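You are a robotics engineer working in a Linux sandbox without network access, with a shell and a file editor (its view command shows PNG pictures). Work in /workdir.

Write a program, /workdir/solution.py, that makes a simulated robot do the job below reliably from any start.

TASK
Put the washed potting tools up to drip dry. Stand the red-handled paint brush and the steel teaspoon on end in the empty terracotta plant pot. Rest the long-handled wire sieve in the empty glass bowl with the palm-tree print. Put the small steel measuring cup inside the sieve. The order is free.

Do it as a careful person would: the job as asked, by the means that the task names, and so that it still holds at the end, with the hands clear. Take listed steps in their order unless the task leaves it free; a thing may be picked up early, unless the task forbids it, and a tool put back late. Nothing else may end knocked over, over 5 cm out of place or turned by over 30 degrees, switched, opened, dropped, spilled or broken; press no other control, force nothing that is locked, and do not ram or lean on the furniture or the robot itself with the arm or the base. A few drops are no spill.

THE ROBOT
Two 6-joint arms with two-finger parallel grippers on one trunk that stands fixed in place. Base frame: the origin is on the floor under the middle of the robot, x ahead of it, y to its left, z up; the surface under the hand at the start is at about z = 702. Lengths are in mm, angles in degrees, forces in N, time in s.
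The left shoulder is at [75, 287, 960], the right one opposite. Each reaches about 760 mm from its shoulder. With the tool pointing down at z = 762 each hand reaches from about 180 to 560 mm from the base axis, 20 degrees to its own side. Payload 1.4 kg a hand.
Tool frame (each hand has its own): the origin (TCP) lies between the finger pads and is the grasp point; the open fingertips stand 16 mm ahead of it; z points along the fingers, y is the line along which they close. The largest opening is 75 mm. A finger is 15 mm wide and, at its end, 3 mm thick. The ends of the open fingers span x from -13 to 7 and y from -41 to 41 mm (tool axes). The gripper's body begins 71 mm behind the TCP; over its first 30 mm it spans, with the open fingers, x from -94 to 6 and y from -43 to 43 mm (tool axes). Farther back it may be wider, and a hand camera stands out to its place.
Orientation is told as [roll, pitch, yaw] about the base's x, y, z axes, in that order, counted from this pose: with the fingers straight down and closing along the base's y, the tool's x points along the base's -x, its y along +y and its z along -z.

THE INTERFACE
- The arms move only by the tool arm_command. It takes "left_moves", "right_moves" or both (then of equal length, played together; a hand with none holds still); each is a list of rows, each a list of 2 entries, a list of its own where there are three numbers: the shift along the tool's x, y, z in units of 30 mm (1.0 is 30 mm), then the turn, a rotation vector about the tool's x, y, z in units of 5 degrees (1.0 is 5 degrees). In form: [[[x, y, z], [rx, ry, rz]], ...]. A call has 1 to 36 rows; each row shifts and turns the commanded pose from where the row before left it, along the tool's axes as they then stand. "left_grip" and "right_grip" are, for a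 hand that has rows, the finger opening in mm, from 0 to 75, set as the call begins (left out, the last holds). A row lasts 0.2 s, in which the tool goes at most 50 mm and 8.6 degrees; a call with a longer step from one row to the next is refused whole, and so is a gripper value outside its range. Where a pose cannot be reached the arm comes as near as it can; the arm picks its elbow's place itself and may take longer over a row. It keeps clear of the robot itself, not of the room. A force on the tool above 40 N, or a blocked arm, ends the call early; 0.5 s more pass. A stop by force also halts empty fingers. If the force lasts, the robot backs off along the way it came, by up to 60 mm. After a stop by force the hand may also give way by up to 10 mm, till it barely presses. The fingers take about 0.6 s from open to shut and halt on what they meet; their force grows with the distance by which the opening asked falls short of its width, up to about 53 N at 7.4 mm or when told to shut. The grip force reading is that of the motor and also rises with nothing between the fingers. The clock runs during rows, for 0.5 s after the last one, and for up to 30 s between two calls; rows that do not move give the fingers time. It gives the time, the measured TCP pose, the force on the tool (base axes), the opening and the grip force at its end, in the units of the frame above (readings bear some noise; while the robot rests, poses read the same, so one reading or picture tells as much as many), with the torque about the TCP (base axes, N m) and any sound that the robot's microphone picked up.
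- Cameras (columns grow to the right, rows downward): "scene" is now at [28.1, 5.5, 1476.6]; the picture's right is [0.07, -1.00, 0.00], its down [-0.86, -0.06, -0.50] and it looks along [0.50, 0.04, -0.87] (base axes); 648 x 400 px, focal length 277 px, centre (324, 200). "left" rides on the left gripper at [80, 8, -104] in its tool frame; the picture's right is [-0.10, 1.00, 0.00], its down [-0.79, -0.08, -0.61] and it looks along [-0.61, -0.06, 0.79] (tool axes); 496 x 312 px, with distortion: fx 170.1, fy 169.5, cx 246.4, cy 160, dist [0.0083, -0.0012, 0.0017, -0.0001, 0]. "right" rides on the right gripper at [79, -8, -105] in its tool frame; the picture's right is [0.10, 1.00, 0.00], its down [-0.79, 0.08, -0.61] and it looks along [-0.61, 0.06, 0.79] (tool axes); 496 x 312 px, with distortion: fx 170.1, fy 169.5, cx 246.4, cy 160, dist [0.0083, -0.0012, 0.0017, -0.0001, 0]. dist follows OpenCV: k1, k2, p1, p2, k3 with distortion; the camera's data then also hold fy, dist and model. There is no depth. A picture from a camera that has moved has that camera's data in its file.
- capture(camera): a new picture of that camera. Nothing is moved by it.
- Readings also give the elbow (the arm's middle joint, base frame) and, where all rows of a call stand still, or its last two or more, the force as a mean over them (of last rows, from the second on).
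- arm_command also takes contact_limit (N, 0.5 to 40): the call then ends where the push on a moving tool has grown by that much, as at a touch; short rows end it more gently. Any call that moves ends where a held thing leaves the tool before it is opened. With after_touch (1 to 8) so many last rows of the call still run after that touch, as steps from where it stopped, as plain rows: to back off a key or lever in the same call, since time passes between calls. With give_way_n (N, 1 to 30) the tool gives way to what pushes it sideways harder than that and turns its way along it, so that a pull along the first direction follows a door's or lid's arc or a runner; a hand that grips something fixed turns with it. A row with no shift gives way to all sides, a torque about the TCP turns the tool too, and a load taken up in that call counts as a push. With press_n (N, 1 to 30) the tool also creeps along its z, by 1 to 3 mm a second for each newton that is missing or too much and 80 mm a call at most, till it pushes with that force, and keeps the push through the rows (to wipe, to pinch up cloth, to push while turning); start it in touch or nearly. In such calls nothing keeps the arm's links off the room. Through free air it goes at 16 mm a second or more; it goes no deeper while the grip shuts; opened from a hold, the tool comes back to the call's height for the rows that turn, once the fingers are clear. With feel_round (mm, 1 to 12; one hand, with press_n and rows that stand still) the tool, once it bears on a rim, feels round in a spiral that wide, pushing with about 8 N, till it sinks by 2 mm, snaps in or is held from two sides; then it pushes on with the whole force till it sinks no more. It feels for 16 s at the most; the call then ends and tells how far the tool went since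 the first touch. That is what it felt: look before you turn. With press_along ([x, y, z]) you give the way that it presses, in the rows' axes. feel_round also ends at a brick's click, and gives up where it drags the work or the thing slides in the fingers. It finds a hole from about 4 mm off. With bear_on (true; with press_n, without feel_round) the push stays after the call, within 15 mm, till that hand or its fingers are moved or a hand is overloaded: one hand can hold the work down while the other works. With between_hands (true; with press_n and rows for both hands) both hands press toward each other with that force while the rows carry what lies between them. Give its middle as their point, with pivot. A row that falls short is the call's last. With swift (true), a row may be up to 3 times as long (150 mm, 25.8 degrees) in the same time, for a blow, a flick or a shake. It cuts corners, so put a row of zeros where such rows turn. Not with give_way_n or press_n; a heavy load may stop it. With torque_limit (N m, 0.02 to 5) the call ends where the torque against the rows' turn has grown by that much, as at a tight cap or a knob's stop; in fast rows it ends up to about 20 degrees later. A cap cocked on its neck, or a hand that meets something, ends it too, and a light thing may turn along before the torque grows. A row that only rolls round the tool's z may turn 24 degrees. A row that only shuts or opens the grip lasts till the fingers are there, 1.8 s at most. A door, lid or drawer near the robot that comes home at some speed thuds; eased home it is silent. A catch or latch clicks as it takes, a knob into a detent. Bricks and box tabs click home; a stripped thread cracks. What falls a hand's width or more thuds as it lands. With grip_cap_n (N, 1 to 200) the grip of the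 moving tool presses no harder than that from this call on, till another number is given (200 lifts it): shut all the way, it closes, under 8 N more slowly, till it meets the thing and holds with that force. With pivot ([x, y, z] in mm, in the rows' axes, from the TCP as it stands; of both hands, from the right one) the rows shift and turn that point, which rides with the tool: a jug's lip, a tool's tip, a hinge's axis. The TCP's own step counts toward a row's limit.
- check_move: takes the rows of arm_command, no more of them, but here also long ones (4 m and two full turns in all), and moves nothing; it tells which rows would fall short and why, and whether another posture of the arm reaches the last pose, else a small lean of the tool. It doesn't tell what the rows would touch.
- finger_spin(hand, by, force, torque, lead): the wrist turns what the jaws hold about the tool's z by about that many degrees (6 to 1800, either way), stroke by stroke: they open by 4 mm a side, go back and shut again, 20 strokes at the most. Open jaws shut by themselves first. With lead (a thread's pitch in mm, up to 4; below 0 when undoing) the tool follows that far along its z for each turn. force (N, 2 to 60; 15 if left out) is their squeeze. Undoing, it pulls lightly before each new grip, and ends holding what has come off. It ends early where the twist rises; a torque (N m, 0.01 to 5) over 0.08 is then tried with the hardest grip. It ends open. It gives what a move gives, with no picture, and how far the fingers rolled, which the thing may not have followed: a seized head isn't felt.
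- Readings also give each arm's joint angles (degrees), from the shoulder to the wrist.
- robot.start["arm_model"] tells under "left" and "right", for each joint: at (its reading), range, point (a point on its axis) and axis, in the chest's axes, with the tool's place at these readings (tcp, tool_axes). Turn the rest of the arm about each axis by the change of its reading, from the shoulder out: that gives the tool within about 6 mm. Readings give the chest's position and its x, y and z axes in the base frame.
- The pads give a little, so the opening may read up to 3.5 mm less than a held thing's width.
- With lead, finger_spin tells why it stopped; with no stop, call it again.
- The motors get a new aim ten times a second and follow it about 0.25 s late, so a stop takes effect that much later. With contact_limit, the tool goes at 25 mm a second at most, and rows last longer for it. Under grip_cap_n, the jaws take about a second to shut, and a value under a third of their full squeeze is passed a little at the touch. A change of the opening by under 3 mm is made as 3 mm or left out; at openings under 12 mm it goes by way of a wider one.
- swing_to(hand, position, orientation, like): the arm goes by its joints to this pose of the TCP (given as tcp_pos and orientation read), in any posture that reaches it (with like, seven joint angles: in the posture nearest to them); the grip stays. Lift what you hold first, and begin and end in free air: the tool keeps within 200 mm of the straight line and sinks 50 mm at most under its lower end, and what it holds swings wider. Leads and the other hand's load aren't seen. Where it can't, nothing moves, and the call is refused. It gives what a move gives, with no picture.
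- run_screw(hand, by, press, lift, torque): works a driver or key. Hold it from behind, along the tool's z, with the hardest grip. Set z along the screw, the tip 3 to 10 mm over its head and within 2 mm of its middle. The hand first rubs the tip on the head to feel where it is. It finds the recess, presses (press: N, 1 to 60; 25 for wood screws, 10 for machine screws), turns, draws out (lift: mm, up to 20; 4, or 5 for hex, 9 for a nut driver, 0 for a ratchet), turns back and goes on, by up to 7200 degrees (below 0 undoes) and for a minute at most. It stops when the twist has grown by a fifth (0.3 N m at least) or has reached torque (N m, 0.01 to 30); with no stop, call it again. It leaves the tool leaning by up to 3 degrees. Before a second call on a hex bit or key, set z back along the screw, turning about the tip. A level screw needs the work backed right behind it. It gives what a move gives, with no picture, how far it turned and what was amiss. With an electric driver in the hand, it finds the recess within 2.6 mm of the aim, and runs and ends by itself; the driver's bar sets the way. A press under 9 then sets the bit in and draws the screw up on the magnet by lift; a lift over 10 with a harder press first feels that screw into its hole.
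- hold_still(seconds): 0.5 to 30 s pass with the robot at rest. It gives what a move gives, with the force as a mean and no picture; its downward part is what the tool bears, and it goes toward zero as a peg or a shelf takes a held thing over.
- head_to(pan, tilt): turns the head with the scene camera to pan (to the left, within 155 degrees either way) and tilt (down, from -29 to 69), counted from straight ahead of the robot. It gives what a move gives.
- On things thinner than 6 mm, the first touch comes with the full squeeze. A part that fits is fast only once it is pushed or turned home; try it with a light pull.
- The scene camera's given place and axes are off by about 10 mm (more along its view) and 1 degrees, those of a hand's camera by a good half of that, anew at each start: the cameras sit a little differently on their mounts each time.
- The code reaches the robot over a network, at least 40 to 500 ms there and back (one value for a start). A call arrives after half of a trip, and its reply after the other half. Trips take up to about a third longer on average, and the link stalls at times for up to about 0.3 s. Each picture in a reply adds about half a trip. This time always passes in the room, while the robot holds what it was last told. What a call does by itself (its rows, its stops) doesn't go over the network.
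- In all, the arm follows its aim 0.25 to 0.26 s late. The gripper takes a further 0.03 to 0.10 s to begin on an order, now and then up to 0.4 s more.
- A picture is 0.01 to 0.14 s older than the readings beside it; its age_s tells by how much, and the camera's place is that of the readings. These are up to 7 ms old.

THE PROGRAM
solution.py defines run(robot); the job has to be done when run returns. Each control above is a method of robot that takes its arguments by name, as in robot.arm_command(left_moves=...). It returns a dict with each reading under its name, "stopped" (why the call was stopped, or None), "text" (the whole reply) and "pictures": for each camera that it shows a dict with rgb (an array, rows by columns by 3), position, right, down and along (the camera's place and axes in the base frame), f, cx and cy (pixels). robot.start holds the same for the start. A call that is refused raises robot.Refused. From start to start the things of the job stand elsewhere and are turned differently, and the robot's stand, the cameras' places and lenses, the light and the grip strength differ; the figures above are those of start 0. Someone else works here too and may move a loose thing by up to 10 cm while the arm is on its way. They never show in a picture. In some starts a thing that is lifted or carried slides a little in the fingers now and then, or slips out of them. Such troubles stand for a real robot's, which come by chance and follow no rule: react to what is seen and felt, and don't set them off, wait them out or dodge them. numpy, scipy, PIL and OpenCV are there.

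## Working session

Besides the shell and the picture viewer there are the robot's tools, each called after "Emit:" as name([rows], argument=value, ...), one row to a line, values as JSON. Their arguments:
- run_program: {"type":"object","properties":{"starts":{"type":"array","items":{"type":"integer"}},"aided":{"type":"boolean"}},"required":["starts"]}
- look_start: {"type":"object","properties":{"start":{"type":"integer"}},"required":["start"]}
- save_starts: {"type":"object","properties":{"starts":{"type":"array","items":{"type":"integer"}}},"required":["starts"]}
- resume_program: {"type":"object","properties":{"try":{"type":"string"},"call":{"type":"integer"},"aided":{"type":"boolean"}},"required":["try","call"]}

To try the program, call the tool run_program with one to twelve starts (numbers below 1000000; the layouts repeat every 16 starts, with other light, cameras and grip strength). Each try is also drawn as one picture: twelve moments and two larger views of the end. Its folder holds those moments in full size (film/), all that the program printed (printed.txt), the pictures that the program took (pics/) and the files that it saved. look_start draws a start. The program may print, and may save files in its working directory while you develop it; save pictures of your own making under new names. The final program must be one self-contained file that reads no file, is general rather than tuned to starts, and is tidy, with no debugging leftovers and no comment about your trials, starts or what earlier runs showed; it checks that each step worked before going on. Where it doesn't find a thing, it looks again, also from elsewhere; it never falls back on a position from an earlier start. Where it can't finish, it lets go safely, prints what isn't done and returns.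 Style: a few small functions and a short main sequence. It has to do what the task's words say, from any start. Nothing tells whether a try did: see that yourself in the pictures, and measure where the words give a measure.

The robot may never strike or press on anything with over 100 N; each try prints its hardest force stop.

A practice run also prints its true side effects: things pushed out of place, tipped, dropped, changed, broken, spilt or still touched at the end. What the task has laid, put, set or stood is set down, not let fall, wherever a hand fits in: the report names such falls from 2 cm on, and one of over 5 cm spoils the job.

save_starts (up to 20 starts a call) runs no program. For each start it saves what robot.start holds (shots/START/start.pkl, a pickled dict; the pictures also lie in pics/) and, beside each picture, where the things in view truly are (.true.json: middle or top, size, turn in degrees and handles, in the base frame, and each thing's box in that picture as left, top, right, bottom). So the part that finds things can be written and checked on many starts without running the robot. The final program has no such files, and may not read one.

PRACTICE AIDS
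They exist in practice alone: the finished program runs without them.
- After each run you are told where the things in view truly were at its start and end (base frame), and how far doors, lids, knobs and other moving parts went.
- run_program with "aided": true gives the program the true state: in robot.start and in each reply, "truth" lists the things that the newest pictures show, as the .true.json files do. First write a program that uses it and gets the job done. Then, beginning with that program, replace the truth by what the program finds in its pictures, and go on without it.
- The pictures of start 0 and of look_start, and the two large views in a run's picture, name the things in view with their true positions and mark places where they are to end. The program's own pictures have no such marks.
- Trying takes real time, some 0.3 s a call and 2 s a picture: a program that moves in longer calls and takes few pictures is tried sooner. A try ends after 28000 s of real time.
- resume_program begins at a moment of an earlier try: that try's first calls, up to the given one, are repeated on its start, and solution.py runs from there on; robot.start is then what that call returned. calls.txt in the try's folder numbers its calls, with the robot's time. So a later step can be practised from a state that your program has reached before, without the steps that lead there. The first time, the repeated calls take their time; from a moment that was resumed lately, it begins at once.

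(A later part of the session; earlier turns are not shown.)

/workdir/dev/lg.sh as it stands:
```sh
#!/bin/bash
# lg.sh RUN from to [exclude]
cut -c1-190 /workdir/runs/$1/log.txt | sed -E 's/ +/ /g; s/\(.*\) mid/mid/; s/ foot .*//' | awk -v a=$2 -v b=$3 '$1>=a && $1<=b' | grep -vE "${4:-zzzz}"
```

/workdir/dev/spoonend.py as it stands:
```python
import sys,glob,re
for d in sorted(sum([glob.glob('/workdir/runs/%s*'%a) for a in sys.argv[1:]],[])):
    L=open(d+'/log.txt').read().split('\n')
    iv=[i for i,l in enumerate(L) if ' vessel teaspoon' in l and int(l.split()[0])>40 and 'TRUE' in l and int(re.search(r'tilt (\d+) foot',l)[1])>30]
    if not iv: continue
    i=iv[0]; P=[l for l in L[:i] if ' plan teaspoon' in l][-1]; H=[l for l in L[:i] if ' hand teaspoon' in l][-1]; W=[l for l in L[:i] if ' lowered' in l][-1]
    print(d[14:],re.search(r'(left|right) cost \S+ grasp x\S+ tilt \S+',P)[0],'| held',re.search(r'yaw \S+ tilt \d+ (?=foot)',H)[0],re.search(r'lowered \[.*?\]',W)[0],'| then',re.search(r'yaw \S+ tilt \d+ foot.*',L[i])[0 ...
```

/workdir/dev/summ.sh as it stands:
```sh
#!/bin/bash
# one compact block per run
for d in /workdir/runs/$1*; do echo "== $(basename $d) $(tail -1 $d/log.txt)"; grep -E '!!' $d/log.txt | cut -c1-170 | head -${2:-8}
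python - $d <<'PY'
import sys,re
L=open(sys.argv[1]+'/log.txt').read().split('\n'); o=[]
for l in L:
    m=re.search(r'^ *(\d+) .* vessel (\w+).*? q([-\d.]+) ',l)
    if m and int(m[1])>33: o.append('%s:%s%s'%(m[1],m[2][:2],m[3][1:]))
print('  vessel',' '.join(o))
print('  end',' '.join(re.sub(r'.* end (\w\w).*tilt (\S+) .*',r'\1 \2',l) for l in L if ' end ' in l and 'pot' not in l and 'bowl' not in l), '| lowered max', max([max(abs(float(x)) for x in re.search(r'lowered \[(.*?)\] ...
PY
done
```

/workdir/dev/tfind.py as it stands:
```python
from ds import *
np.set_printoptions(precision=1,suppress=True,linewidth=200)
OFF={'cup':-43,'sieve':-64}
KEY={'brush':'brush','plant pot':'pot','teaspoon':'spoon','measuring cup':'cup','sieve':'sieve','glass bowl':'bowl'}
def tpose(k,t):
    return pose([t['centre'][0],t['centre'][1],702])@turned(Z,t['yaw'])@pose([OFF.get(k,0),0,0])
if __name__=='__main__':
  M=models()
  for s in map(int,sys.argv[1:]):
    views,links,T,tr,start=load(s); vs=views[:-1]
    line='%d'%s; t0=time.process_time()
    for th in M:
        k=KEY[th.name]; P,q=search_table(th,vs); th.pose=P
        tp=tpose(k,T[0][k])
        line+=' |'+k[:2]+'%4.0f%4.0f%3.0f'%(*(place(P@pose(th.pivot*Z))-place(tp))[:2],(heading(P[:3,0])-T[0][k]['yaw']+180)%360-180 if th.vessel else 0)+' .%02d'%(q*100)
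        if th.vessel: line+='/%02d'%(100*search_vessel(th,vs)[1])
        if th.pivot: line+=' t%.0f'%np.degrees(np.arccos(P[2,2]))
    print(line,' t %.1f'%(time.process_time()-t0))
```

Emit:
run_program(starts=[51,42,47,32,34,37,39,43,45,46], aided=true)

```text
start 51: the program ran to its end; ended at 623 s after 263 calls; force stops 0; side effects: none; picture: runs/014_start51/film.png
truly, at the start (base frame, mm): paint brush middle [368.0, -189.0, 710.0], turned -121.0 degrees; clay plant pot middle [559.0, -240.0, 759.0], turned -162.0 degrees; teaspoon middle [470.0, 20.0, 709.0], turned -90.0 degrees; sieve middle [468.0, 224.0, 748.0], turned -1.0 degrees; medium palm-print bowl middle [620.0, 0.0, 742.0], turned -90.0 degrees; measuring cup middle [341.0, 34.0, 728.0], turned -85.0 degrees
truly, at the end (base frame, mm): paint brush middle [597.0, -239.0, 805.0], turned -178.0 degrees; clay plant pot middle [559.0, -240.0, 759.0], turned -162.0 degrees; teaspoon middle [455.0, -18.0, 709.0], turned 118.0 degrees; sieve middle [578.0, -46.0, 774.0], turned -134.0 degrees; medium palm-print bowl middle [620.0, 0.0, 742.0], turned -90.0 degrees; measuring cup middle [560.0, -3.0, 774.0], turned -175.0 degrees; flour scoop middle [370.0, -500.0, 723.0], turned -90.0 degrees; wooden spoon middle [470.0, -500.0, 710.0], turned -90.0 degrees; small nursery pot middle [380.0, -730.0, 744.0], turned -90.0 degrees
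truly, parts that move: left table drawer slides from 0 (shut) to 300 (open) mm: 0 at the start, 0 to 0 on the way, 0 at the end; right table drawer slides from 0 (shut) to 300 (open) mm: 0 at the start, 0 to 0 on the way, 0 at the end; kitchen scale tare button slides from 0 (shut) to 2 (open) mm: -0 at the start, -0 to -0 on the way, -0 at the end
A step failed: the fingers did not take the teaspoon properly
A step failed: the fingers did not take the teaspoon properly
A step failed: there is no room to take the teaspoon
A step failed: there is no room to take the teaspoon
A step failed: there is no room to take the teaspoon
Not done: the teaspoon is not seen in the plant pot.

start 42: the program ran to its end; ended at 606 s after 276 calls; force stops 0; side effects: none; picture: runs/014_start42/film.png
truly, at the start (base frame, mm): paint brush middle [343.0, -230.0, 710.0], turned -93.0 degrees; clay plant pot middle [548.0, -229.0, 759.0], turned 123.0 degrees; teaspoon middle [486.0, 1.0, 709.0], turned -82.0 degrees; sieve middle [550.0, 230.0, 748.0], turned 0.0 degrees; medium palm-print bowl middle [620.0, 0.0, 742.0], turned -90.0 degrees; measuring cup middle [380.0, 8.0, 728.0], turned -90.0 degrees
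truly, at the end (base frame, mm): paint brush middle [558.0, -264.0, 810.0], turned 113.0 degrees; clay plant pot middle [548.0, -229.0, 759.0], turned 123.0 degrees; teaspoon middle [576.0, -235.0, 776.0], turned -13.0 degrees; sieve middle [565.0, 32.0, 776.0], turned 150.0 degrees; medium palm-print bowl middle [620.0, 0.0, 742.0], turned -90.0 degrees; measuring cup middle [576.0, -27.0, 774.0], turned -153.0 degrees; flour scoop middle [370.0, -500.0, 723.0], turned -90.0 degrees; wooden spoon middle [470.0, -500.0, 710.0], turned -90.0 degrees; small nursery pot middle [380.0, -730.0, 744.0], turned -90.0 degrees
truly, parts that move: left table drawer slides from 0 (shut) to 300 (open) mm: 0 at the start, 0 to 0 on the way, 0 at the end; right table drawer slides from 0 (shut) to 300 (open) mm: 0 at the start, 0 to 0 on the way, 0 at the end; kitchen scale tare button slides from 0 (shut) to 2 (open) mm: -0 at the start, -0 to -0 on the way, -0 at the end
A step failed: stopped in row 5 (right hand): the held thing left the tool; the commanded pose is now the measured one

start 47: the program ran to its end; ended at 566 s after 216 calls; force stops 0; side effects: none; picture: runs/014_start47/film.png
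truly, at the start (base frame, mm): paint brush middle [256.0, -255.0, 710.0], turned 106.0 degrees; clay plant pot middle [417.0, -243.0, 759.0], turned 95.0 degrees; teaspoon middle [370.0, 20.0, 709.0], turned -90.0 degrees; sieve middle [339.0, 299.0, 748.0], turned 123.0 degrees; medium palm-print bowl middle [520.0, 0.0, 742.0], turned -90.0 degrees; measuring cup middle [280.0, 8.0, 728.0], turned -90.0 degrees
truly, at the end (base frame, mm): paint brush middle [434.0, -205.0, 809.0], turned -113.0 degrees; clay plant pot middle [417.0, -243.0, 759.0], turned 95.0 degrees; teaspoon middle [426.0, -273.0, 777.0], turned -60.0 degrees; sieve middle [466.0, 33.0, 776.0], turned 149.0 degrees; medium palm-print bowl middle [520.0, 0.0, 742.0], turned -90.0 degrees; measuring cup middle [486.0, -35.0, 775.0], turned -143.0 degrees; flour scoop middle [270.0, -500.0, 723.0], turned -90.0 degrees; wooden spoon middle [370.0, -500.0, 710.0], turned -90.0 degrees; small nursery pot middle [280.0, -730.0, 744.0], turned -90.0 degrees; kitchen scale tare button middle [499.0, -530.0, 721.0], slid to -0.0 (shut 0.0, open 2.0); plain glass tumbler middle [565.0, 475.0, 745.0], turned -20.0 degrees; right table drawer middle [405.0, -438.0, 597.0], slid to 0.0 (shut 0.0, open 300.0)
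truly, parts that move: kitchen scale tare button slides from 0 (shut) to 2 (open) mm: -0 at the start, -0 to -0 on the way, -0 at the end; right table drawer slides from 0 (shut) to 300 (open) mm: 0 at the start, 0 to 0 on the way, 0 at the end; left table drawer slides from 0 (shut) to 300 (open) mm: 0 at the start, 0 to 0 on the way, 0 at the end
A step failed: stopped in row 6 (left hand): the held thing left the tool; the commanded pose is now the measured one

start 32: the program ran to its end; ended at 743 s after 327 calls; force stops 0; side effects: none; picture: runs/014_start32/film.png
truly, at the start (base frame, mm): paint brush middle [303.0, -252.0, 710.0], turned -88.0 degrees; clay plant pot middle [480.0, -293.0, 759.0], turned -70.0 degrees; teaspoon middle [378.0, -4.0, 709.0], turned 84.0 degrees; sieve middle [388.0, 296.0, 748.0], turned 99.0 degrees; medium palm-print bowl middle [520.0, -50.0, 742.0], turned -90.0 degrees; measuring cup middle [272.0, -10.0, 728.0], turned 68.0 degrees; left table drawer middle [405.0, 107.0, 597.0], slid to 0.0 (shut 0.0, open 300.0)
truly, at the end (base frame, mm): paint brush middle [510.0, -321.0, 808.0], turned 136.0 degrees; clay plant pot middle [480.0, -293.0, 759.0], turned -70.0 degrees; teaspoon middle [482.0, -263.0, 773.0], turned -144.0 degrees; sieve middle [500.0, 9.0, 775.0], turned 109.0 degrees; medium palm-print bowl middle [520.0, -50.0, 742.0], turned -90.0 degrees; measuring cup middle [570.0, -29.0, 778.0], turned 26.0 degrees; flour scoop middle [270.0, -550.0, 723.0], turned -90.0 degrees; wooden spoon middle [370.0, -550.0, 710.0], turned -90.0 degrees; small nursery pot middle [280.0, -780.0, 744.0], turned -90.0 degrees; right table drawer middle [405.0, -488.0, 597.0],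 slid to 0.0 (shut 0.0, open 300.0)
truly, parts that move: left table drawer slides from 0 (shut) to 300 (open) mm: 0 at the start, 0 to 0 on the way, 0 at the end; kitchen scale tare button slides from 0 (shut) to 2 (open) mm: -0 at the start, -0 to -0 on the way, -0 at the end; right table drawer slides from 0 (shut) to 300 (open) mm: 0 at the start, 0 to 0 on the way, 0 at the end
A step failed: stopped in row 6 (right hand): the held thing left the tool; the commanded pose is now the measured one
A step failed: stopped in row 5 (left hand): the held thing left the tool; the commanded pose is now the measured one

start 34: the program ran to its end; ended at 647 s after 243 calls; force stops 0; side effects: none; picture: runs/014_start34/film.png
truly, at the start (base frame, mm): paint brush middle [271.0, -174.0, 710.0], turned 95.0 degrees; clay plant pot middle [470.0, -159.0, 759.0], turned 115.0 degrees; teaspoon middle [375.0, 99.0, 709.0], turned 92.0 degrees; sieve middle [450.0, 280.0, 748.0], turned 0.0 degrees; medium palm-print bowl middle [520.0, 50.0, 742.0], turned -90.0 degrees; measuring cup middle [280.0, 58.0, 728.0], turned -90.0 degrees; left table drawer middle [405.0, 207.0, 597.0], slid to 0.0 (shut 0.0, open 300.0)
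truly, at the end (base frame, mm): paint brush middle [503.0, -170.0, 808.0], turned 163.0 degrees; clay plant pot middle [470.0, -159.0, 759.0], turned 115.0 degrees; teaspoon middle [499.0, -169.0, 775.0], turned 164.0 degrees; sieve middle [519.0, 112.0, 774.0], turned 90.0 degrees; medium palm-print bowl middle [520.0, 50.0, 742.0], turned -90.0 degrees; measuring cup middle [480.0, 9.0, 782.0], turned -141.0 degrees; flour scoop middle [270.0, -450.0, 723.0], turned -90.0 degrees; wooden spoon middle [370.0, -450.0, 710.0], turned -90.0 degrees; small nursery pot middle [280.0, -680.0, 744.0], turned -90.0 degrees; kitchen scale tare button middle [499.0, -480.0, 721.0], slid to -0.0 (shut 0.0, open 2.0); measuring jug middle [550.0, -650.0, 774.0], turned -70.0 degrees; plain glass tumbler middle [565.0, 525.0, 745.0], turned -20.0 degrees
truly, parts that move: left table drawer slides from 0 (shut) to 300 (open) mm: 0 at the start, 0 to 0 on the way, 0 at the end; kitchen scale tare button slides from 0 (shut) to 2 (open) mm: -0 at the start, -0 to -0 on the way, -0 at the end; right table drawer slides from 0 (shut) to 300 (open) mm: 0 at the start, 0 to 0 on the way, 0 at the end

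start 37: the program ran to its end; ended at 473 s after 227 calls; force stops 0; side effects: none; picture: runs/014_start37/film.png
truly, at the start (base frame, mm): paint brush middle [433.0, -215.0, 710.0], turned -103.0 degrees; clay plant pot middle [646.0, -289.0, 759.0], turned -172.0 degrees; teaspoon middle [519.0, -17.0, 709.0], turned 103.0 degrees; sieve middle [504.0, 245.0, 748.0], turned -5.0 degrees; medium palm-print bowl middle [670.0, 0.0, 742.0], turned -90.0 degrees; measuring cup middle [389.0, 17.0, 728.0], turned -86.0 degrees; flour scoop middle [420.0, -500.0, 723.0], turned -90.0 degrees; wooden spoon middle [520.0, -500.0, 710.0], turned -90.0 degrees; small nursery pot middle [430.0, -730.0, 744.0], turned -90.0 degrees
truly, at the end (base frame, mm): paint brush middle [676.0, -270.0, 808.0], turned -151.0 degrees; clay plant pot middle [645.0, -290.0, 759.0], turned -172.0 degrees; teaspoon middle [677.0, -287.0, 775.0], turned 166.0 degrees; sieve middle [614.0, 28.0, 775.0], turned 154.0 degrees; medium palm-print bowl middle [670.0, 0.0, 742.0], turned -90.0 degrees; measuring cup middle [619.0, -24.0, 773.0], turned -152.0 degrees; flour scoop middle [420.0, -500.0, 723.0], turned -90.0 degrees; wooden spoon middle [520.0, -500.0, 710.0], turned -90.0 degrees; small nursery pot middle [430.0, -730.0, 744.0], turned -90.0 degrees
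truly, parts that move: left table drawer slides from 0 (shut) to 300 (open) mm: 0 at the start, 0 to 0 on the way, 0 at the end; right table drawer slides from 0 (shut) to 300 (open) mm: 0 at the start, 0 to 0 on the way, 0 at the end; kitchen scale tare button slides from 0 (shut) to 2 (open) mm: -0 at the start, -0 to -0 on the way, -0 at the end

start 39: the program ran to its end; ended at 391 s after 187 calls; force stops 0; side effects: none; picture: runs/014_start39/film.png
truly, at the start (base frame, mm): paint brush middle [356.0, -296.0, 710.0], turned -102.0 degrees; clay plant pot middle [509.0, -294.0, 759.0], turned -70.0 degrees; teaspoon middle [468.0, 4.0, 709.0], turned 103.0 degrees; sieve middle [459.0, 188.0, 748.0], turned -176.0 degrees; medium palm-print bowl middle [620.0, -50.0, 742.0], turned -90.0 degrees; measuring cup middle [380.0, -42.0, 728.0], turned -90.0 degrees
truly, at the end (base frame, mm): paint brush middle [543.0, -302.0, 809.0], turned 165.0 degrees; clay plant pot middle [509.0, -294.0, 759.0], turned -70.0 degrees; teaspoon middle [540.0, -300.0, 775.0], turned 161.0 degrees; sieve middle [568.0, -19.0, 776.0], turned 149.0 degrees; medium palm-print bowl middle [623.0, -51.0, 742.0], turned -90.0 degrees; measuring cup middle [579.0, -74.0, 775.0], turned -155.0 degrees; flour scoop middle [370.0, -550.0, 723.0], turned -90.0 degrees; wooden spoon middle [470.0, -550.0, 710.0], turned -90.0 degrees; small nursery pot middle [380.0, -780.0, 744.0], turned -90.0 degrees
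truly, parts that move: left table drawer slides from 0 (shut) to 300 (open) mm: 0 at the start, 0 to 0 on the way, 0 at the end; right table drawer slides from 0 (shut) to 300 (open) mm: 0 at the start, 0 to 0 on the way, 0 at the end; kitchen scale tare button slides from 0 (shut) to 2 (open) mm: -0 at the start, -0 to -0 on the way, -0 at the end

start 43: the program ran to its end; ended at 463 s after 206 calls; force stops 0; side effects: none; picture: runs/014_start43/film.png
truly, at the start (base frame, mm): paint brush middle [333.0, -210.0, 710.0], turned 99.0 degrees; clay plant pot middle [484.0, -273.0, 759.0], turned 5.0 degrees; teaspoon middle [371.0, 65.0, 709.0], turned 78.0 degrees; sieve middle [367.0, 334.0, 748.0], turned -91.0 degrees; medium palm-print bowl middle [520.0, 0.0, 742.0], turned -90.0 degrees; measuring cup middle [280.0, 8.0, 728.0], turned -90.0 degrees; left table drawer middle [405.0, 157.0, 597.0], slid to 0.0 (shut 0.0, open 300.0)
truly, at the end (base frame, mm): paint brush middle [513.0, -293.0, 806.0], turned 146.0 degrees; clay plant pot middle [483.0, -273.0, 759.0], turned 5.0 degrees; teaspoon middle [509.0, -300.0, 777.0], turned 122.0 degrees; sieve middle [467.0, 34.0, 777.0], turned 146.0 degrees; medium palm-print bowl middle [520.0, 0.0, 742.0], turned -90.0 degrees; measuring cup middle [520.0, 51.0, 775.0], turned 83.0 degrees; flour scoop middle [270.0, -500.0, 723.0], turned -90.0 degrees; wooden spoon middle [370.0, -500.0, 710.0], turned -90.0 degrees; small nursery pot middle [280.0, -730.0, 744.0], turned -90.0 degrees; kitchen scale tare button middle [499.0, -530.0, 721.0], slid to -0.0 (shut 0.0, open 2.0); plain glass tumbler middle [565.0, 475.0, 745.0], turned -20.0 degrees
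truly, parts that move: left table drawer slides from 0 (shut) to 300 (open) mm: 0 at the start, 0 to 0 on the way, 0 at the end; kitchen scale tare button slides from 0 (shut) to 2 (open) mm: -0 at the start, -0 to -0 on the way, -0 at the end; right table drawer slides from 0 (shut) to 300 (open) mm: 0 at the start, 0 to 0 on the way, 0 at the end

start 45: the program ran to its end; ended at 529 s after 250 calls; force stops 0; side effects: none; picture: runs/014_start45/film.png
truly, at the start (base frame, mm): paint brush middle [406.0, -220.0, 710.0], turned 65.0 degrees; clay plant pot middle [582.0, -267.0, 759.0], turned 10.0 degrees; teaspoon middle [480.0, 38.0, 709.0], turned -102.0 degrees; sieve middle [550.0, 230.0, 748.0], turned 0.0 degrees; medium palm-print bowl middle [620.0, 0.0, 742.0], turned -90.0 degrees; measuring cup middle [380.0, 8.0, 728.0], turned -90.0 degrees
truly, at the end (base frame, mm): paint brush middle [613.0, -250.0, 809.0], turned -148.0 degrees; clay plant pot middle [582.0, -267.0, 759.0], turned 10.0 degrees; teaspoon middle [606.0, -249.0, 774.0], turned -145.0 degrees; sieve middle [566.0, 33.0, 776.0], turned 149.0 degrees; medium palm-print bowl middle [620.0, 0.0, 742.0], turned -90.0 degrees; measuring cup middle [576.0, -24.0, 775.0], turned -150.0 degrees; flour scoop middle [370.0, -500.0, 723.0], turned -90.0 degrees; wooden spoon middle [470.0, -500.0, 710.0], turned -90.0 degrees; small nursery pot middle [380.0, -730.0, 744.0], turned -90.0 degrees
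truly, parts that move: left table drawer slides from 0 (shut) to 300 (open) mm: 0 at the start, 0 to 0 on the way, 0 at the end; right table drawer slides from 0 (shut) to 300 (open) mm: 0 at the start, 0 to 0 on the way, 0 at the end; kitchen scale tare button slides from 0 (shut) to 2 (open) mm: -0 at the start, -0 to -0 on the way, -0 at the end

start 46: the program ran to its end; ended at 475 s after 199 calls; force stops 0; side effects: measuring cup was dropped, not set down; measuring cup was let fall 10 cm into its place; picture: runs/014_start46/film.png
truly, at the start (base frame, mm): paint brush middle [351.0, -162.0, 710.0], turned 102.0 degrees; clay plant pot middle [487.0, -125.0, 759.0], turned -91.0 degrees; teaspoon middle [420.0, 70.0, 709.0], turned -90.0 degrees; sieve middle [392.0, 349.0, 748.0], turned 79.0 degrees; medium palm-print bowl middle [570.0, 50.0, 742.0], turned -90.0 degrees; measuring cup middle [323.0, 59.0, 728.0], turned -68.0 degrees; left table drawer middle [455.0, 207.0, 597.0], slid to 0.0 (shut 0.0, open 300.0)
truly, at the end (base frame, mm): paint brush middle [499.0, -83.0, 812.0], turned -99.0 degrees; clay plant pot middle [487.0, -125.0, 759.0], turned -91.0 degrees; teaspoon middle [483.0, -145.0, 770.0], turned -50.0 degrees; sieve middle [557.0, 112.0, 777.0], turned 99.0 degrees; medium palm-print bowl middle [570.0, 50.0, 742.0], turned -90.0 degrees; measuring cup middle [301.0, -57.0, 729.0], turned -53.0 degrees; flour scoop middle [320.0, -450.0, 723.0], turned -90.0 degrees; small nursery pot middle [330.0, -680.0, 744.0], turned -90.0 degrees; wooden spoon middle [420.0, -450.0, 710.0], turned -90.0 degrees; kitchen scale tare button middle [549.0, -480.0, 721.0], slid to -0.0 (shut 0.0, open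 2.0)
truly, parts that move: left table drawer slides from 0 (shut) to 300 (open) mm: 0 at the start, 0 to 0 on the way, 0 at the end; kitchen scale tare button slides from 0 (shut) to 2 (open) mm: -0 at the start, -0 to -0 on the way, -0 at the end; right table drawer slides from 0 (shut) to 300 (open) mm: 0 at the start, 0 to 0 on the way, 0 at the end
A step failed: stopped in row 10 (left hand): the held thing left the tool; the commanded pose is now the measured one
Not done: the measuring cup is not seen in the sieve.
```

```bash
cd /workdir; dev/summ.sh 014 12 | cut -c1-150
```

```text
== 014_start32 327 743.0 cpu 110
 38 133.9 !! moved measuring cup [272.0, -10.0, 728.0] -> [339.0, -57.0, 723.0] tcps [ 206.  474. 1000.] [374. -26. 753.]
 39 135.3 !! moved measuring cup [339.0, -57.0, 723.0] -> [313.0, -63.0, 728.0] tcps [ 206.  474. 1000.] [367. -37. 718.]
 47 141.4 !! missing measuring cup -0.01/1.00
 47 141.4 !! shift measuring cup 78
127 314.8 !! arm_command stopped in row 6 (right hand): the held thing left the tool; the commanded pose is now the []
188 437.0 !! arm_command stopped in row 5 (left hand): the held thing left the tool; the commanded pose is now the  []
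192 448.6 !! missing measuring cup 0.04/1.00
228 517.4 !! missing measuring cup 0.05/1.00
265 593.4 !! missing measuring cup 0.08/1.00
265 593.4 !! missing brush 0.04/1.00
303 690.2 !! moved paint brush [511.0, -316.0, 806.0] -> [510.0, -322.0, 816.0] tcps [ 207.  475. 1000.] [ 478. -287.  836.]
308 694.2 !! moved paint brush [510.0, -322.0, 816.0] -> [510.0, -321.0, 808.0] tcps [ 207.  475. 1000.] [ 478. -286.  822.]
  vessel 176:si.32 236:si.28 236:me.23 273:br.39 281:si.29 281:me.22 319:si.28 319:me.21 327:te.16 327:br.33
  end br 62 te 67 me 18 si 2 | lowered max 2.7 | F max 10.0
== 014_start34 243 646.0 cpu 68
 51 164.3 !! missing sieve 0.04/0.59
 51 164.3 !! missing sieve 0.04/0.59
 51 164.3 !! shift sieve inf
 63 192.9 !! missing teaspoon 0.02/1.00
108 293.7 !! missing teaspoon 0.04/1.00
138 365.5 !! missing glass bowl 0.01/0.52
138 365.5 !! shift glass bowl 27
141 373.1 !! shift sieve 27
153 401.6 !! missing teaspoon 0.05/1.00
153 401.6 !! missing measuring cup 0.06/1.00
235 623.4 !! missing teaspoon -0.04/1.00
235 623.4 !! missing brush -0.00/1.00
  vessel 79:te.16 116:si.24 124:te.17 161:si.14 161:me.23 169:te.15 177:si.11 177:me.21 243:te.17 243:br.40
  end br 61 te 69 me 21 si 1 | lowered max 4.9 | F max 12.0
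== 014_start37 227 472.8 cpu 65
 62 160.8 !! missing teaspoon -0.02/1.00
 97 222.6 !! missing sieve 0.04/1.00
133 288.2 !! missing sieve 0.02/1.00
169 360.2 !! missing measuring cup -0.01/1.00
200 426.6 !! moved teaspoon [671.0, -291.0, 772.0] -> [676.0, -288.0, 775.0] tcps [206. 475. 997.] [ 678. -276.  858.]
202 426.6 !! shift plant pot 32
219 454.4 !! missing teaspoon 0.11/1.00
219 454.4 !! missing brush -0.01/1.00
  vessel 70:te.28 141:si.16 177:si.20 177:me.18 227:te.17 227:br.29
  end br 60 te 70 me 12 si 2 | lowered max 15.0 | F max 14.0
== 014_start39 187 390.7 cpu 55
 62 157.1 !! missing teaspoon -0.05/1.00
171 354.0 !! missing teaspoon -0.04/1.00
171 354.0 !! missing brush 0.04/1.00
  vessel 70:te.25 106:si.25 142:si.20 142:me.25 179:te.12 179:br.41 187:te.11 187:br.39
  end br 62 te 70 me 14 si 3 | lowered max 5.1 | F max 12.0
== 014_start42 276 605.3 cpu 86
 48 144.1 !! arm_command stopped in row 5 (right hand): the held thing left the tool; the commanded pose is now the []
 52 154.5 !! missing teaspoon 0.06/1.00
231 505.3 !! missing measuring cup 0.03/1.00
  vessel 132:te.20 203:si.28 239:si.24 239:me.23 276:te.20 276:br.34
  end br 61 te 66 me 13 si 2 | lowered max 4.0 | F max 13.0
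== 014_start43 206 462.5 cpu 61
 63 170.8 !! missing teaspoon -0.02/1.00
100 236.4 !! missing teaspoon 0.07/1.00
145 333.2 !! missing teaspoon 0.07/1.00
145 333.2 !! missing measuring cup 0.02/1.00
182 412.6 !! moved teaspoon [501.0, -303.0, 776.0] -> [507.0, -299.0, 777.0] tcps [207. 476. 998.] [ 521. -281.  854.]
190 424.3 !! missing teaspoon 0.00/1.00
190 424.3 !! missing brush -0.01/1.00
  vessel 71:te.18 108:si.27 116:te.19 153:si.29 153:me.21 161:te.16 198:te.12 198:br.38 206:te.12 206:br.32
  end br 60 te 75 me 14 si 3 | lowered max 3.3 | F max 13.0
== 014_start45 250 529.0 cpu 72
 98 240.2 !! missing teaspoon 0.03/1.00
133 302.9 !! missing sieve 0.03/1.00
205 436.2 !! missing measuring cup 0.09/1.00
242 510.8 !! missing brush 0.06/1.00
  vessel 106:te.20 177:si.22 213:si.24 213:me.20 250:te.11 250:br.38
  end br 60 te 68 me 13 si 2 | lowered max 2.7 | F max 11.0
== 014_start46 199 475.2 cpu 64
 98 240.8 !! missing glass bowl 0.03/1.00
121 286.7 !! arm_command stopped in row 10 (left hand): the held thing left the tool; the commanded pose is now the []
125 297.2 !! missing measuring cup 0.00/1.00
174 416.6 !! moved measuring cup [293.0, -47.0, 735.0] -> [284.0, -35.0, 750.0] tcps [ 208.  474. 1002.] [ 352. -194.  762.]
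177 425.4 !! moved measuring cup [284.0, -36.0, 750.0] -> [301.0, -57.0, 729.0] tcps [ 208.  474. 1002.] [ 417. -149.  926.]
183 440.5 !! moved teaspoon [491.0, -134.0, 766.0] -> [483.0, -142.0, 768.0] tcps [ 208.  474. 1002.] [502. -93. 857.]
191 454.2 !! missing teaspoon 0.10/1.00
191 454.2 !! missing brush 0.01/1.00
  vessel 70:te.24 106:si.25 199:te.23 199:br.32
  end br 65 te 60 me 86 si 5 | lowered max 3.7 | F max 13.0
== 014_start47 216 565.3 cpu 67
 45 157.4 !! arm_command stopped in row 6 (left hand): the held thing left the tool; the commanded pose is now the  []
161 431.6 !! missing measuring cup 0.05/1.00
194 512.0 !! missing plant pot 0.05/0.62
194 512.0 !! shift plant pot inf
204 529.3 !! missing plant pot 0.03/0.61
204 529.3 !! shift plant pot inf
208 542.8 !! missing brush -0.01/1.00
  vessel 94:te.22 130:si.32 169:si.32 169:me.26 216:te.28 216:br.32
  end br 63 te 72 me 13 si 2 | lowered max 5.5 | F max 10.0
== 014_start51 263 597.8 cpu 100
 60 176.6 !! missing teaspoon 0.02/1.00
142 355.8 !! missing sieve 0.02/1.00
178 426.2 !! missing sieve -0.05/1.00
252 578.1 !! missing brush 0.00/1.00
  vessel 186:si.25 223:si.23 223:me.17 260:br.42
  end br 59 te 5 me 13 si 3 | lowered max 7.0 | F max 13.0
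```

```bash
cd /workdir && dev/lg.sh 014_start51 33 135 'lag|level' | cut -c1-170 | head -70
```

```text
 33 87.2 plan teaspoon right cost 9.6 grasp x13 tilt -30 cant -8 cam -1 q [ 25. 63. 78. 30. 61. 111.] -> [ 11. 38. 106. -9. 100. -2.] [ 583.2 -244.5 774.1]
 33 87.2 plan teaspoon right cost 9.2 grasp x-18 tilt -20 cant 0 cam +1 q [ 40. 66. 60. 37. 76. -51.] -> [ 38. 61. 69. 48. 111. 94.] [451.4 -20.9 702. ]
 34 124.4 grip 29 -> 29.4 0.1 F [ 0.7 -1.4 1. ] 
 37 132.1 nudge teaspoon q0.38 mid [470.3 10.8 709. ] yaw -91 tilt 0 TRUE d[ 1.2 -3.5 0. ] yaw -90.0 tilt 0
 37 132.1 shift teaspoon 1
 41 139.1 lowered [2.2 2.1 1. ] [ 0.3 -0.4 -0.3]
 42 140.8 grip 0 -> 5.9 59.5 F [-1.2 -0.4 2.7] w5.9 in tool [20.4 3. 2.6]
 44 140.8 nudge teaspoon q0.51 mid [470.8 12.3 709. ] yaw -92 tilt 0 TRUE d[ 1.8 -1.9 0. ] yaw -90.0 tilt 2
 44 140.8 shift teaspoon 2
 47 143.8 hand teaspoon q0.50 mid [467.8 6.8 743.6] yaw -91 tilt 3 TRUE d[ 1.8 -4.5 -3.4] yaw -90.0 tilt 1
 47 143.8 hold change [4.7 2.4 4.4] r[-0.9 2.1 -0.5]
 47 143.8 nudge plant pot q0.13 mid [ 554.9 -249. 763.9] yaw 9 tilt 0 TRUE d[-3.2 -3.3 4.9] yaw -162.0 tilt 0
 47 143.8 shift plant pot 2
 51 157.7 hand teaspoon q0.57 mid [448.2 -21.6 758.8] yaw 124 tilt 8 TRUE d[ 2.1 2.2 -6.2] yaw 122.0 tilt 4
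 51 157.7 hold change [-1.3 -0.7 3.7] r[-9. 4.1 0.1]
 51 157.7 nudge plant pot q0.02 mid [ 552. -249.1 763.9] yaw 9 tilt 0 TRUE d[-6. -3.3 4.9] yaw -162.0 tilt 0
 51 157.7 shift plant pot 0
 51 157.7 aim False [-0. -1.8 0. ] r[ 0. 0. -0.] at [453. -20.1 702. ] spare 8.9
 56 165.2 lowered [2.4 1.7 2.5] [-0.4 -0.1 0.3]
 57 166.9 grip 29 -> 28.9 0.1 F [ 0.2 -0.4 0.5] 
 60 176.6 !! missing teaspoon 0.02/1.00
 68 198.2 table teaspoon q0.38 mid [453.4 -23.5 709. ] yaw 116 tilt 0 TRUE d[-0.6 0.3 0. ] yaw 118.0 tilt 5
 68 198.2 plan teaspoon right cost 3.3 grasp x-26 tilt 20 cant -0 cam +1 q [22. 64. 72. 43. 71. 83.] -> [ 3. 36. 125. -47. 71. -13.] [ 579.1 -238.4 780.4]
 69 203.2 grip 29 -> 28.9 0.1 F [ 1.6 -0.5 0.7] 
 72 209.5 nudge teaspoon q0.46 mid [453.1 -22.9 709. ] yaw 116 tilt 0 TRUE d[-0.9 0.9 0. ] yaw 118.0 tilt 5
 72 209.5 shift teaspoon 1
 76 216.2 lowered [2.4 1.2 2.5] [-0.5 0.1 -0.3]
 77 217.8 grip 0 -> 0.0 45.8 F [-2.1 -0.7 1.6] w0.0 in tool [20.9 -1. 21.7]
 79 217.8 nudge teaspoon q0.47 mid [453.1 -23.1 709. ] yaw 116 tilt 0 TRUE d[-0.9 0.7 0. ] yaw 118.0 tilt 5
 79 217.8 shift teaspoon 1
 80 220.3 grip 29 -> 29.0 0.1 F [ 1.4 0.7 -0.1] 
 91 251.3 table teaspoon q0.37 mid [453.7 -24. 709. ] yaw 115 tilt 0 TRUE d[-0.3 -0.3 0. ] yaw 118.0 tilt 5
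 91 251.3 plan teaspoon right cost 4.3 grasp x-26 tilt 20 cant -0 cam +1 q [22. 64. 72. 42. 71. 83.] -> [ 3. 36. 125. -47. 71. -13.] [ 579.1 -238.4 780.4]
 92 256.8 grip 29 -> 29.0 0.0 F [ 2.7 -1.5 1.5] 
 95 263.1 nudge teaspoon q0.45 mid [453.2 -22.9 709. ] yaw 116 tilt 0 TRUE d[-0.8 0.9 0. ] yaw 118.0 tilt 5
 95 263.1 shift teaspoon 2
 99 269.8 lowered [0.1 0.1 1.3] [ 0.1 0. -0. ]
100 271.5 grip 0 -> 0.0 46.0 F [-2.1 -0.1 2.1] w0.0 in tool [20.6 -1.2 20.9]
102 271.5 nudge teaspoon q0.46 mid [453.6 -23. 709. ] yaw 117 tilt 0 TRUE d[-0.4 0.7 0. ] yaw 118.0 tilt 5
102 271.5 shift teaspoon 2
103 274.0 grip 29 -> 29.0 0.1 F [-4.5 -2.3 2.3] 
114 304.9 table teaspoon q0.37 mid [453.7 -24.1 709. ] yaw 115 tilt 0 TRUE d[-0.4 -0.3 0. ] yaw 118.0 tilt 5
114 304.9 plan sieve left cost inf grasp x130 tilt 49 cant -8 cam -1 q [ 7. 42. 110. -12. 86. 3.] -> [24. 82. 24. 31. 90. 13.] [611.5 -17.6 728.4]
114 304.9 plan sieve left cost 5.9 grasp x131 tilt 20 cant 0 cam -1 q [ 9. 60. 63. 49. 92. 6.] -> [ 33. 54. 74. 52. 76. -66.] [456.8 167.3 702.3]
115 308.3 grip 49 -> 49.0 0.1 F [-0.1 1.8 1.4] 
118 313.6 nudge sieve q0.25 mid [469.6 214. 738.2] yaw -3 tilt 5 TRUE d[ 2.6 -4.3 -9.8] yaw -1.0 tilt 0
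118 313.6 shift sieve 2
122 320.3 lowered [-1. -0.6 -0.1] [-0.1 0.4 -0. ]
123 322.0 grip 0 -> 25.5 60.2 F [-0.5 0.2 0.8] w25.5 in tool [75.1 4. 0.4]
125 322.0 nudge sieve q0.29 mid [469.7 213.3 738. ] yaw -3 tilt 5 TRUE d[ 2.7 -4.9 -10. ] yaw -2.0 tilt 0
125 322.0 shift sieve 1
128 325.2 hand sieve q0.29 mid [466.2 214.1 775.4] yaw -3 tilt 6 TRUE d[ 3.2 -4.2 -9.6] yaw -2.0 tilt 1
128 325.2 hold change [ 0.3 -0.2 -0.2] r[-0.1 -0.2 -0.1]
128 325.2 nudge glass bowl q0.37 mid [618.2 -12.3 746.5] yaw -9 tilt 0 TRUE d[-0.9 -6.6 4.5] yaw -90.0 tilt 0
128 325.2 shift glass bowl 2
132 335.4 hand sieve q0.31 mid [442.1 103.4 791.6] yaw -100 tilt 9 TRUE d[ 4. 3.2 -5.4] yaw -98.0 tilt 1
132 335.4 hold change [ 0.4 -0.2 0.5] r[ 1.6 3.9 -0.3]
132 335.4 nudge glass bowl q0.36 mid [618.9 -13.8 746.5] yaw -9 tilt 0 TRUE d[-0.1 -8.1 4.5] yaw -90.0 tilt 0
132 335.4 shift glass bowl 2
132 335.4 aim False [1.4 1.2 0.1] r[ 0. -0. -0.] at [457.7 165.8 702.3] spare 40.6
```

View /workdir/runs/014_start46/film.png

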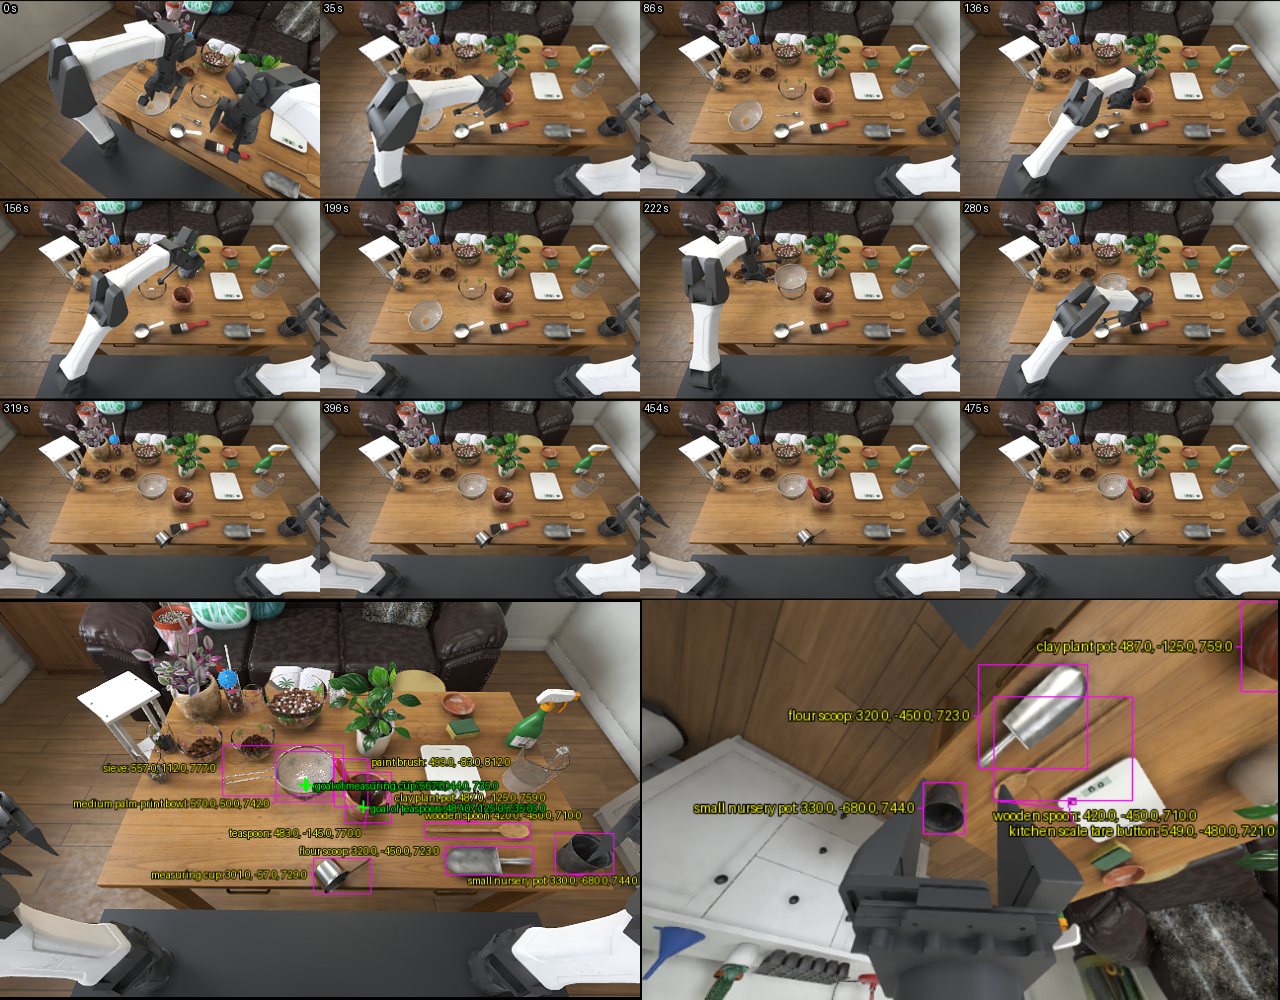

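```bash
cd /workdir && cut -c1-190 runs/014_start34/log.txt | sed -E 's/ +/ /g; s/ foot .*//' | awk '$1>=136 && $1<=151' | grep -vE 'lag|hold ch'; echo; cut -c1-190 runs/014_start37/log.txt | sed -E 's/ +/ /g; s/ foot .*//' | awk '$1>=193 && $1<=215' | grep -vE 'hold ch'; echo; grep -h -E ' shift ' runs/014*/log.txt | sed -E 's/!! //' | awk '{k=$4; v=$NF; a[k]=a[k]" "v} END{for(k in a) print k, a[k]}'
```

```text
138 365.5 hand measuring cup q0.54 (0.39/0.31 0.63/0.46) mid [279.6 58.9 768. ] yaw -91 tilt 1 TRUE d[ 0.3 -0.9 0. ] yaw -91.0 tilt 1
138 365.5 !! missing glass bowl 0.01/0.52
138 365.5 nudge glass bowl q0.39 (0.39/0.61 0.00/0.00) mid [549.6 52.7 746.5] yaw -6 tilt 0 TRUE d[27.3 3.9 4.5] yaw -90.0 tilt 0
138 365.5 !! shift glass bowl 27
138 365.5 nudge sieve q0.16 (0.16/0.89 0.00/0.00) mid [526.5 109.4 762. ] yaw 90 tilt 6 TRUE d[ 5.2 -1.4 -12. ] yaw 90.0 tilt 1
138 365.5 shift sieve 3
141 373.1 hand measuring cup q0.62 (0.18/0.12 0.74/0.47) mid [491.9 8.2 866.8] yaw -132 tilt 18 TRUE d[ 3.6 0.4 -0.2] yaw -132.0 tilt 18
141 373.1 nudge sieve q0.12 (0.37/0.11 0.64/0.05) mid [513.9 105.6 758.9] yaw 95 tilt 7 TRUE d[ -7.4 -5.2 -15.1] yaw 90.0 tilt 1
141 373.1 level sieve q0.06 (0.07/0.74 0.04/0.56) mid [458.7 42.5 762.1] yaw -169 tilt 6 TRUE d[-62.6 -68.3 -11.9] yaw 90.0 tilt 1
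141 373.1 !! shift sieve 27
141 373.1 aim True [12.3 5.7 -0.7] r[ 7. -5.1 -4. ] at [514.5 18.1 745.9] spare 14.8
146 384.1 lowered [-0.9 0.1 0.5] [ 0.3 -0. 0. ]
148 384.1 hand measuring cup q0.16 (0.02/0.08 0.20/0.49) mid [486.9 5.3 785.2] yaw -137 tilt 23 TRUE d[3.6 1.5 0.2] yaw -138.0 tilt 25
148 384.1 nudge sieve q0.12 (0.42/0.06 0.26/0.17) mid [513.3 106. 759.9] yaw 95 tilt 6 TRUE d[ -8. -4.8 -14.1] yaw 90.0 tilt 1
148 384.1 shift sieve 4
149 388.5 grip 43 -> 43.5 0.1 F [ 0.2 -0.2 0.3] 

193 415.7 . lag 1.2 z 1017 F [ 3. 2. -1.] w23.1 in tool [37.4 4.9 10.6]
195 415.7 hand brush q0.49 (0.48/0.61 0.50/0.40) mid [ 660.3 -278.5 980. ] yaw -175 tilt 66 TRUE d[ 5.5 -0. -0. ] yaw -171.0 tilt 68
195 415.7 nudge plant pot q0.22 (0.22/0.81 0.00/0.00) mid [ 634.2 -281.1 763.9] yaw -6 tilt 0 TRUE d[0.4 2.4 4.9] yaw -172.0 tilt 0
195 415.7 shift plant pot 4
195 415.7 aim True [ 0.1 -4. 0.4] r[ 0. 0. -0.] at [ 676.2 -274.2 818.3] spare 63.2
196 418.7 . lag 1.2 z 977 F [ 7. -0. -0.] w23.1 in tool [37.3 4.9 11.5]
197 421.7 . lag 1.0 z 904 F [-1. 0. 1.] w23.1 in tool [35.6 4.4 11.9]
198 423.3 . lag 2.0 z 897 F [-8. 1. 5.] w23.1 in tool [34.6 4.4 6.6]
199 424.9 . lag 5.6 z 894 F [-4. 0. 6.] w23.1 in tool [33.3 5. 4.2]
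200 426.6 !! moved teaspoon [671.0, -291.0, 772.0] -> [676.0, -288.0, 775.0] tcps [206. 475. 997.] [ 678. -276. 858.]
200 426.6 . lag 5.6 z 844 F [5. 1. 3.] w23.1 in tool [34. 4. 6.2]
200 426.6 lowered [ -0.4 -0.2 -15. ] [ 0.1 1. -0.2]
202 426.6 hand brush q0.15 (0.04/0.45 0.28/0.39) mid [ 667.2 -277.9 806.6] yaw -167 tilt 66 TRUE d[ 7.4 -0.5 -4.4] yaw -165.0 tilt 65
202 426.6 nudge plant pot q0.12 (0.41/0.05 0.09/0.55) mid [ 630.5 -277. 763.9] yaw -6 tilt 0 TRUE d[-2.3 7.4 4.9] yaw -172.0 tilt 0
202 426.6 level plant pot q0.17 (0.00/0.06 0.19/0.55) mid [ 622.2 -301.9 763.9] yaw -13 tilt 0 TRUE d[-10.6 -17.5 4.9] yaw -172.0 tilt 0
202 426.6 !! shift plant pot 32
203 431.1 . lag 1.2 z 977 F [ 9. 0. -2.] w23.1 in tool [38.8 4. 5.5]
205 431.1 hand brush q0.54 (0.43/0.56 0.70/0.38) mid [ 660.5 -277.7 940.3] yaw -169 tilt 63 TRUE d[ 7.8 -0.2 0.3] yaw -166.0 tilt 64
205 431.1 nudge plant pot q0.24 (0.24/0.72 0.00/0.00) mid [ 632.9 -282.9 763.9] yaw -13 tilt 0 TRUE d[0.1 1.5 4.9] yaw -172.0 tilt 0
205 431.1 shift plant pot 22
205 431.1 aim True [ 2.7 -2.8 8.4] r[-6.8 0. 2.2] at [ 666.9 -272.8 818.3] spare 53.7
206 434.9 . lag 0.9 z 979 F [ 8. -1. 0.] w23.1 in tool [37.5 5.6 6.2]
208 434.9 hand brush q0.50 (0.40/0.64 0.67/0.38) mid [ 653.4 -274.3 941.6] yaw -167 tilt 69 TRUE d[ 6.6 0.2 -0.4] yaw -164.0 tilt 71
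208 434.9 nudge plant pot q0.24 (0.24/0.73 0.00/0.00) mid [ 633.2 -282.4 763.9] yaw -13 tilt 0 TRUE d[0.4 2.1 4.9] yaw -172.0 tilt 0
208 434.9 shift plant pot 1
208 434.9 aim True [-0.1 -0.5 -0.4] r[ 0. 0. -0.] at [ 667.2 -272.3 818.3] spare 53.8
209 437.5 . lag 0.8 z 975 F [3. 0. 1.] w23.1 in tool [37.3 5.3 5.9]
210 440.5 . lag 0.7 z 891 F [0. 1. 2.] w23.1 in tool [36.5 4.3 7. ]
211 442.1 . lag 0.8 z 869 F [ 0. -0. 2.] w23.1 in tool [35.5 4.6 7.4]
212 443.1 . lag 0.8 z 862 F [-0. 1. 1.] w23.1 in tool [36.1 3.7 6.9]
213 444.2 . lag 1.2 z 859 F [-2. 1. 2.] w23.1 in tool [36.7 4.2 7.3]
213 444.2 lowered [-0.8 -0. 0.2] [-0.1 0.3 0.1]
215 444.2 hand brush q0.23 (0.16/0.66 0.35/0.40) mid [ 659. -272.5 821. ] yaw -164 tilt 73 TRUE d[ 5.2 2.9 -1. ] yaw -161.0 tilt 73
215 444.2 nudge plant pot q0.15 (0.28/0.09 0.13/0.54) mid [ 633. -288.4 763.9] yaw -13 tilt 0 TRUE d[ 0.2 -3.9 4.9] yaw -172.0 tilt 0
215 444.2 shift plant pot 6

sieve  3 6 9 7 8 inf 3 2 3 27 4 2 2 4 6 14 25 9 8 6 11 4 4 2 4 3 3 9 9 3 5 2 12 9 5 2 4 8 3 7 4 3 4 3 0 3 0 3 8 2 2 2 1 5 2 13 14 19
plant  0 0 4 0 10 11 4 3 2 0 2 0 0 15 2 1 0 0 0 4 2 4 32 22 1 6 1 1 1 3 5 3 0 0 0 0 2 0 4 3 5 1 1 1 4 4 3 0 1 0 1 2 2 1 4 2 1 3 1 1 1 0 0 2 3 4 inf 0 inf 2 0 5 2 3
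measuring  78 4 5 2 1 4 2 2 1 1 2 2 3 2 1 1 6 1 1 4 6 1 2
glass  2 4 0 1 4 3 27 2 1 0 3 0 2 1 0 3 1 0 4 0 0 0 0 1 1 0 1 0 1 1 10 1 0 0 2 2 5 9 0
teaspoon  2 1 1 1 5 2 4 2 4 3 3 5 1 2 1 9 4 6 2 6 3 2 2 2 2 1 3 2 3 2 3 1 1 2 1 1 2 2
brush  6 2 1 3 3 3 3 2 5 1 3 3 3 3 3 1 3 5 2 3
```

```bash
cd /workdir && python dev/showfit.py 014_start37:201,202 014_start47:193,194 014_start34:140,141 && cp /tmp/m.png /tmp/m1.png; python dev/spoonend.py 014 | sed -E 's/ +/ /g'
```

```text
014_start32 left cost 14.3 grasp x-32 tilt 20 | held yaw -99.0 tilt 81 lowered [-2.1 0.1 -2.6] | then yaw -144.0 tilt 67 foot [704.0, 841.0] | end [' 67 [704.0, 841.0]'] [' 62 [707.0, 910.0]']
014_start34 left cost 3.3 grasp x-26 tilt 20 | held yaw 161.0 tilt 81 lowered [ 1.7 -1.7 4.9] | then yaw 160.0 tilt 73 foot [707.0, 845.0] | end [' 69 [707.0, 843.0]'] [' 61 [707.0, 909.0]']
014_start37 right cost 2.7 grasp x-26 tilt 20 | held yaw -179.0 tilt 71 lowered [ 1.9 -0.2 1.6] | then yaw 179.0 tilt 65 foot [706.0, 839.0] | end [' 70 [706.0, 844.0]'] [' 60 [707.0, 910.0]']
014_start39 right cost 4.3 grasp x-30 tilt 30 | held yaw 164.0 tilt 84 lowered [ 0.1 -0.6 -0.3] | then yaw 162.0 tilt 71 foot [707.0, 844.0] | end [' 70 [707.0, 843.0]'] [' 62 [707.0, 910.0]']
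014_start42 right cost 5.8 grasp x12 tilt -30 | held yaw -13.0 tilt 69 lowered [0.7 0.2 0. ] | then yaw -13.0 tilt 66 foot [709.0, 843.0] | end [' 66 [708.0, 843.0]'] [' 61 [708.0, 913.0]']
014_start43 left cost 5.9 grasp x-24 tilt 10 | held yaw 118.0 tilt 80 lowered [-0.3 -0.9 2.8] | then yaw 117.0 tilt 73 foot [707.0, 845.0] | end [' 75 [707.0, 847.0]'] [' 60 [707.0, 906.0]']
014_start45 right cost 3.3 grasp x-26 tilt 20 | held yaw -143.0 tilt 76 lowered [0. 0.1 0.2] | then yaw -143.0 tilt 67 foot [706.0, 841.0] | end [' 68 [706.0, 842.0]'] [' 60 [708.0, 910.0]']
014_start46 left cost 9.7 grasp x-28 tilt 0 | held yaw -72.0 tilt 63 lowered [ 0.6 0.1 -1.8] | then yaw -71.0 tilt 50 foot [708.0, 825.0] | end [' 60 [705.0, 834.0]'] [' 65 [707.0, 916.0]']
014_start47 left cost 6.2 grasp x10 tilt -20 | held yaw -73.0 tilt 73 lowered [ 0.2 -1.5 1.2] | then yaw -73.0 tilt 69 foot [709.0, 845.0] | end [' 72 [707.0, 847.0]'] [' 63 [707.0, 911.0]']
```

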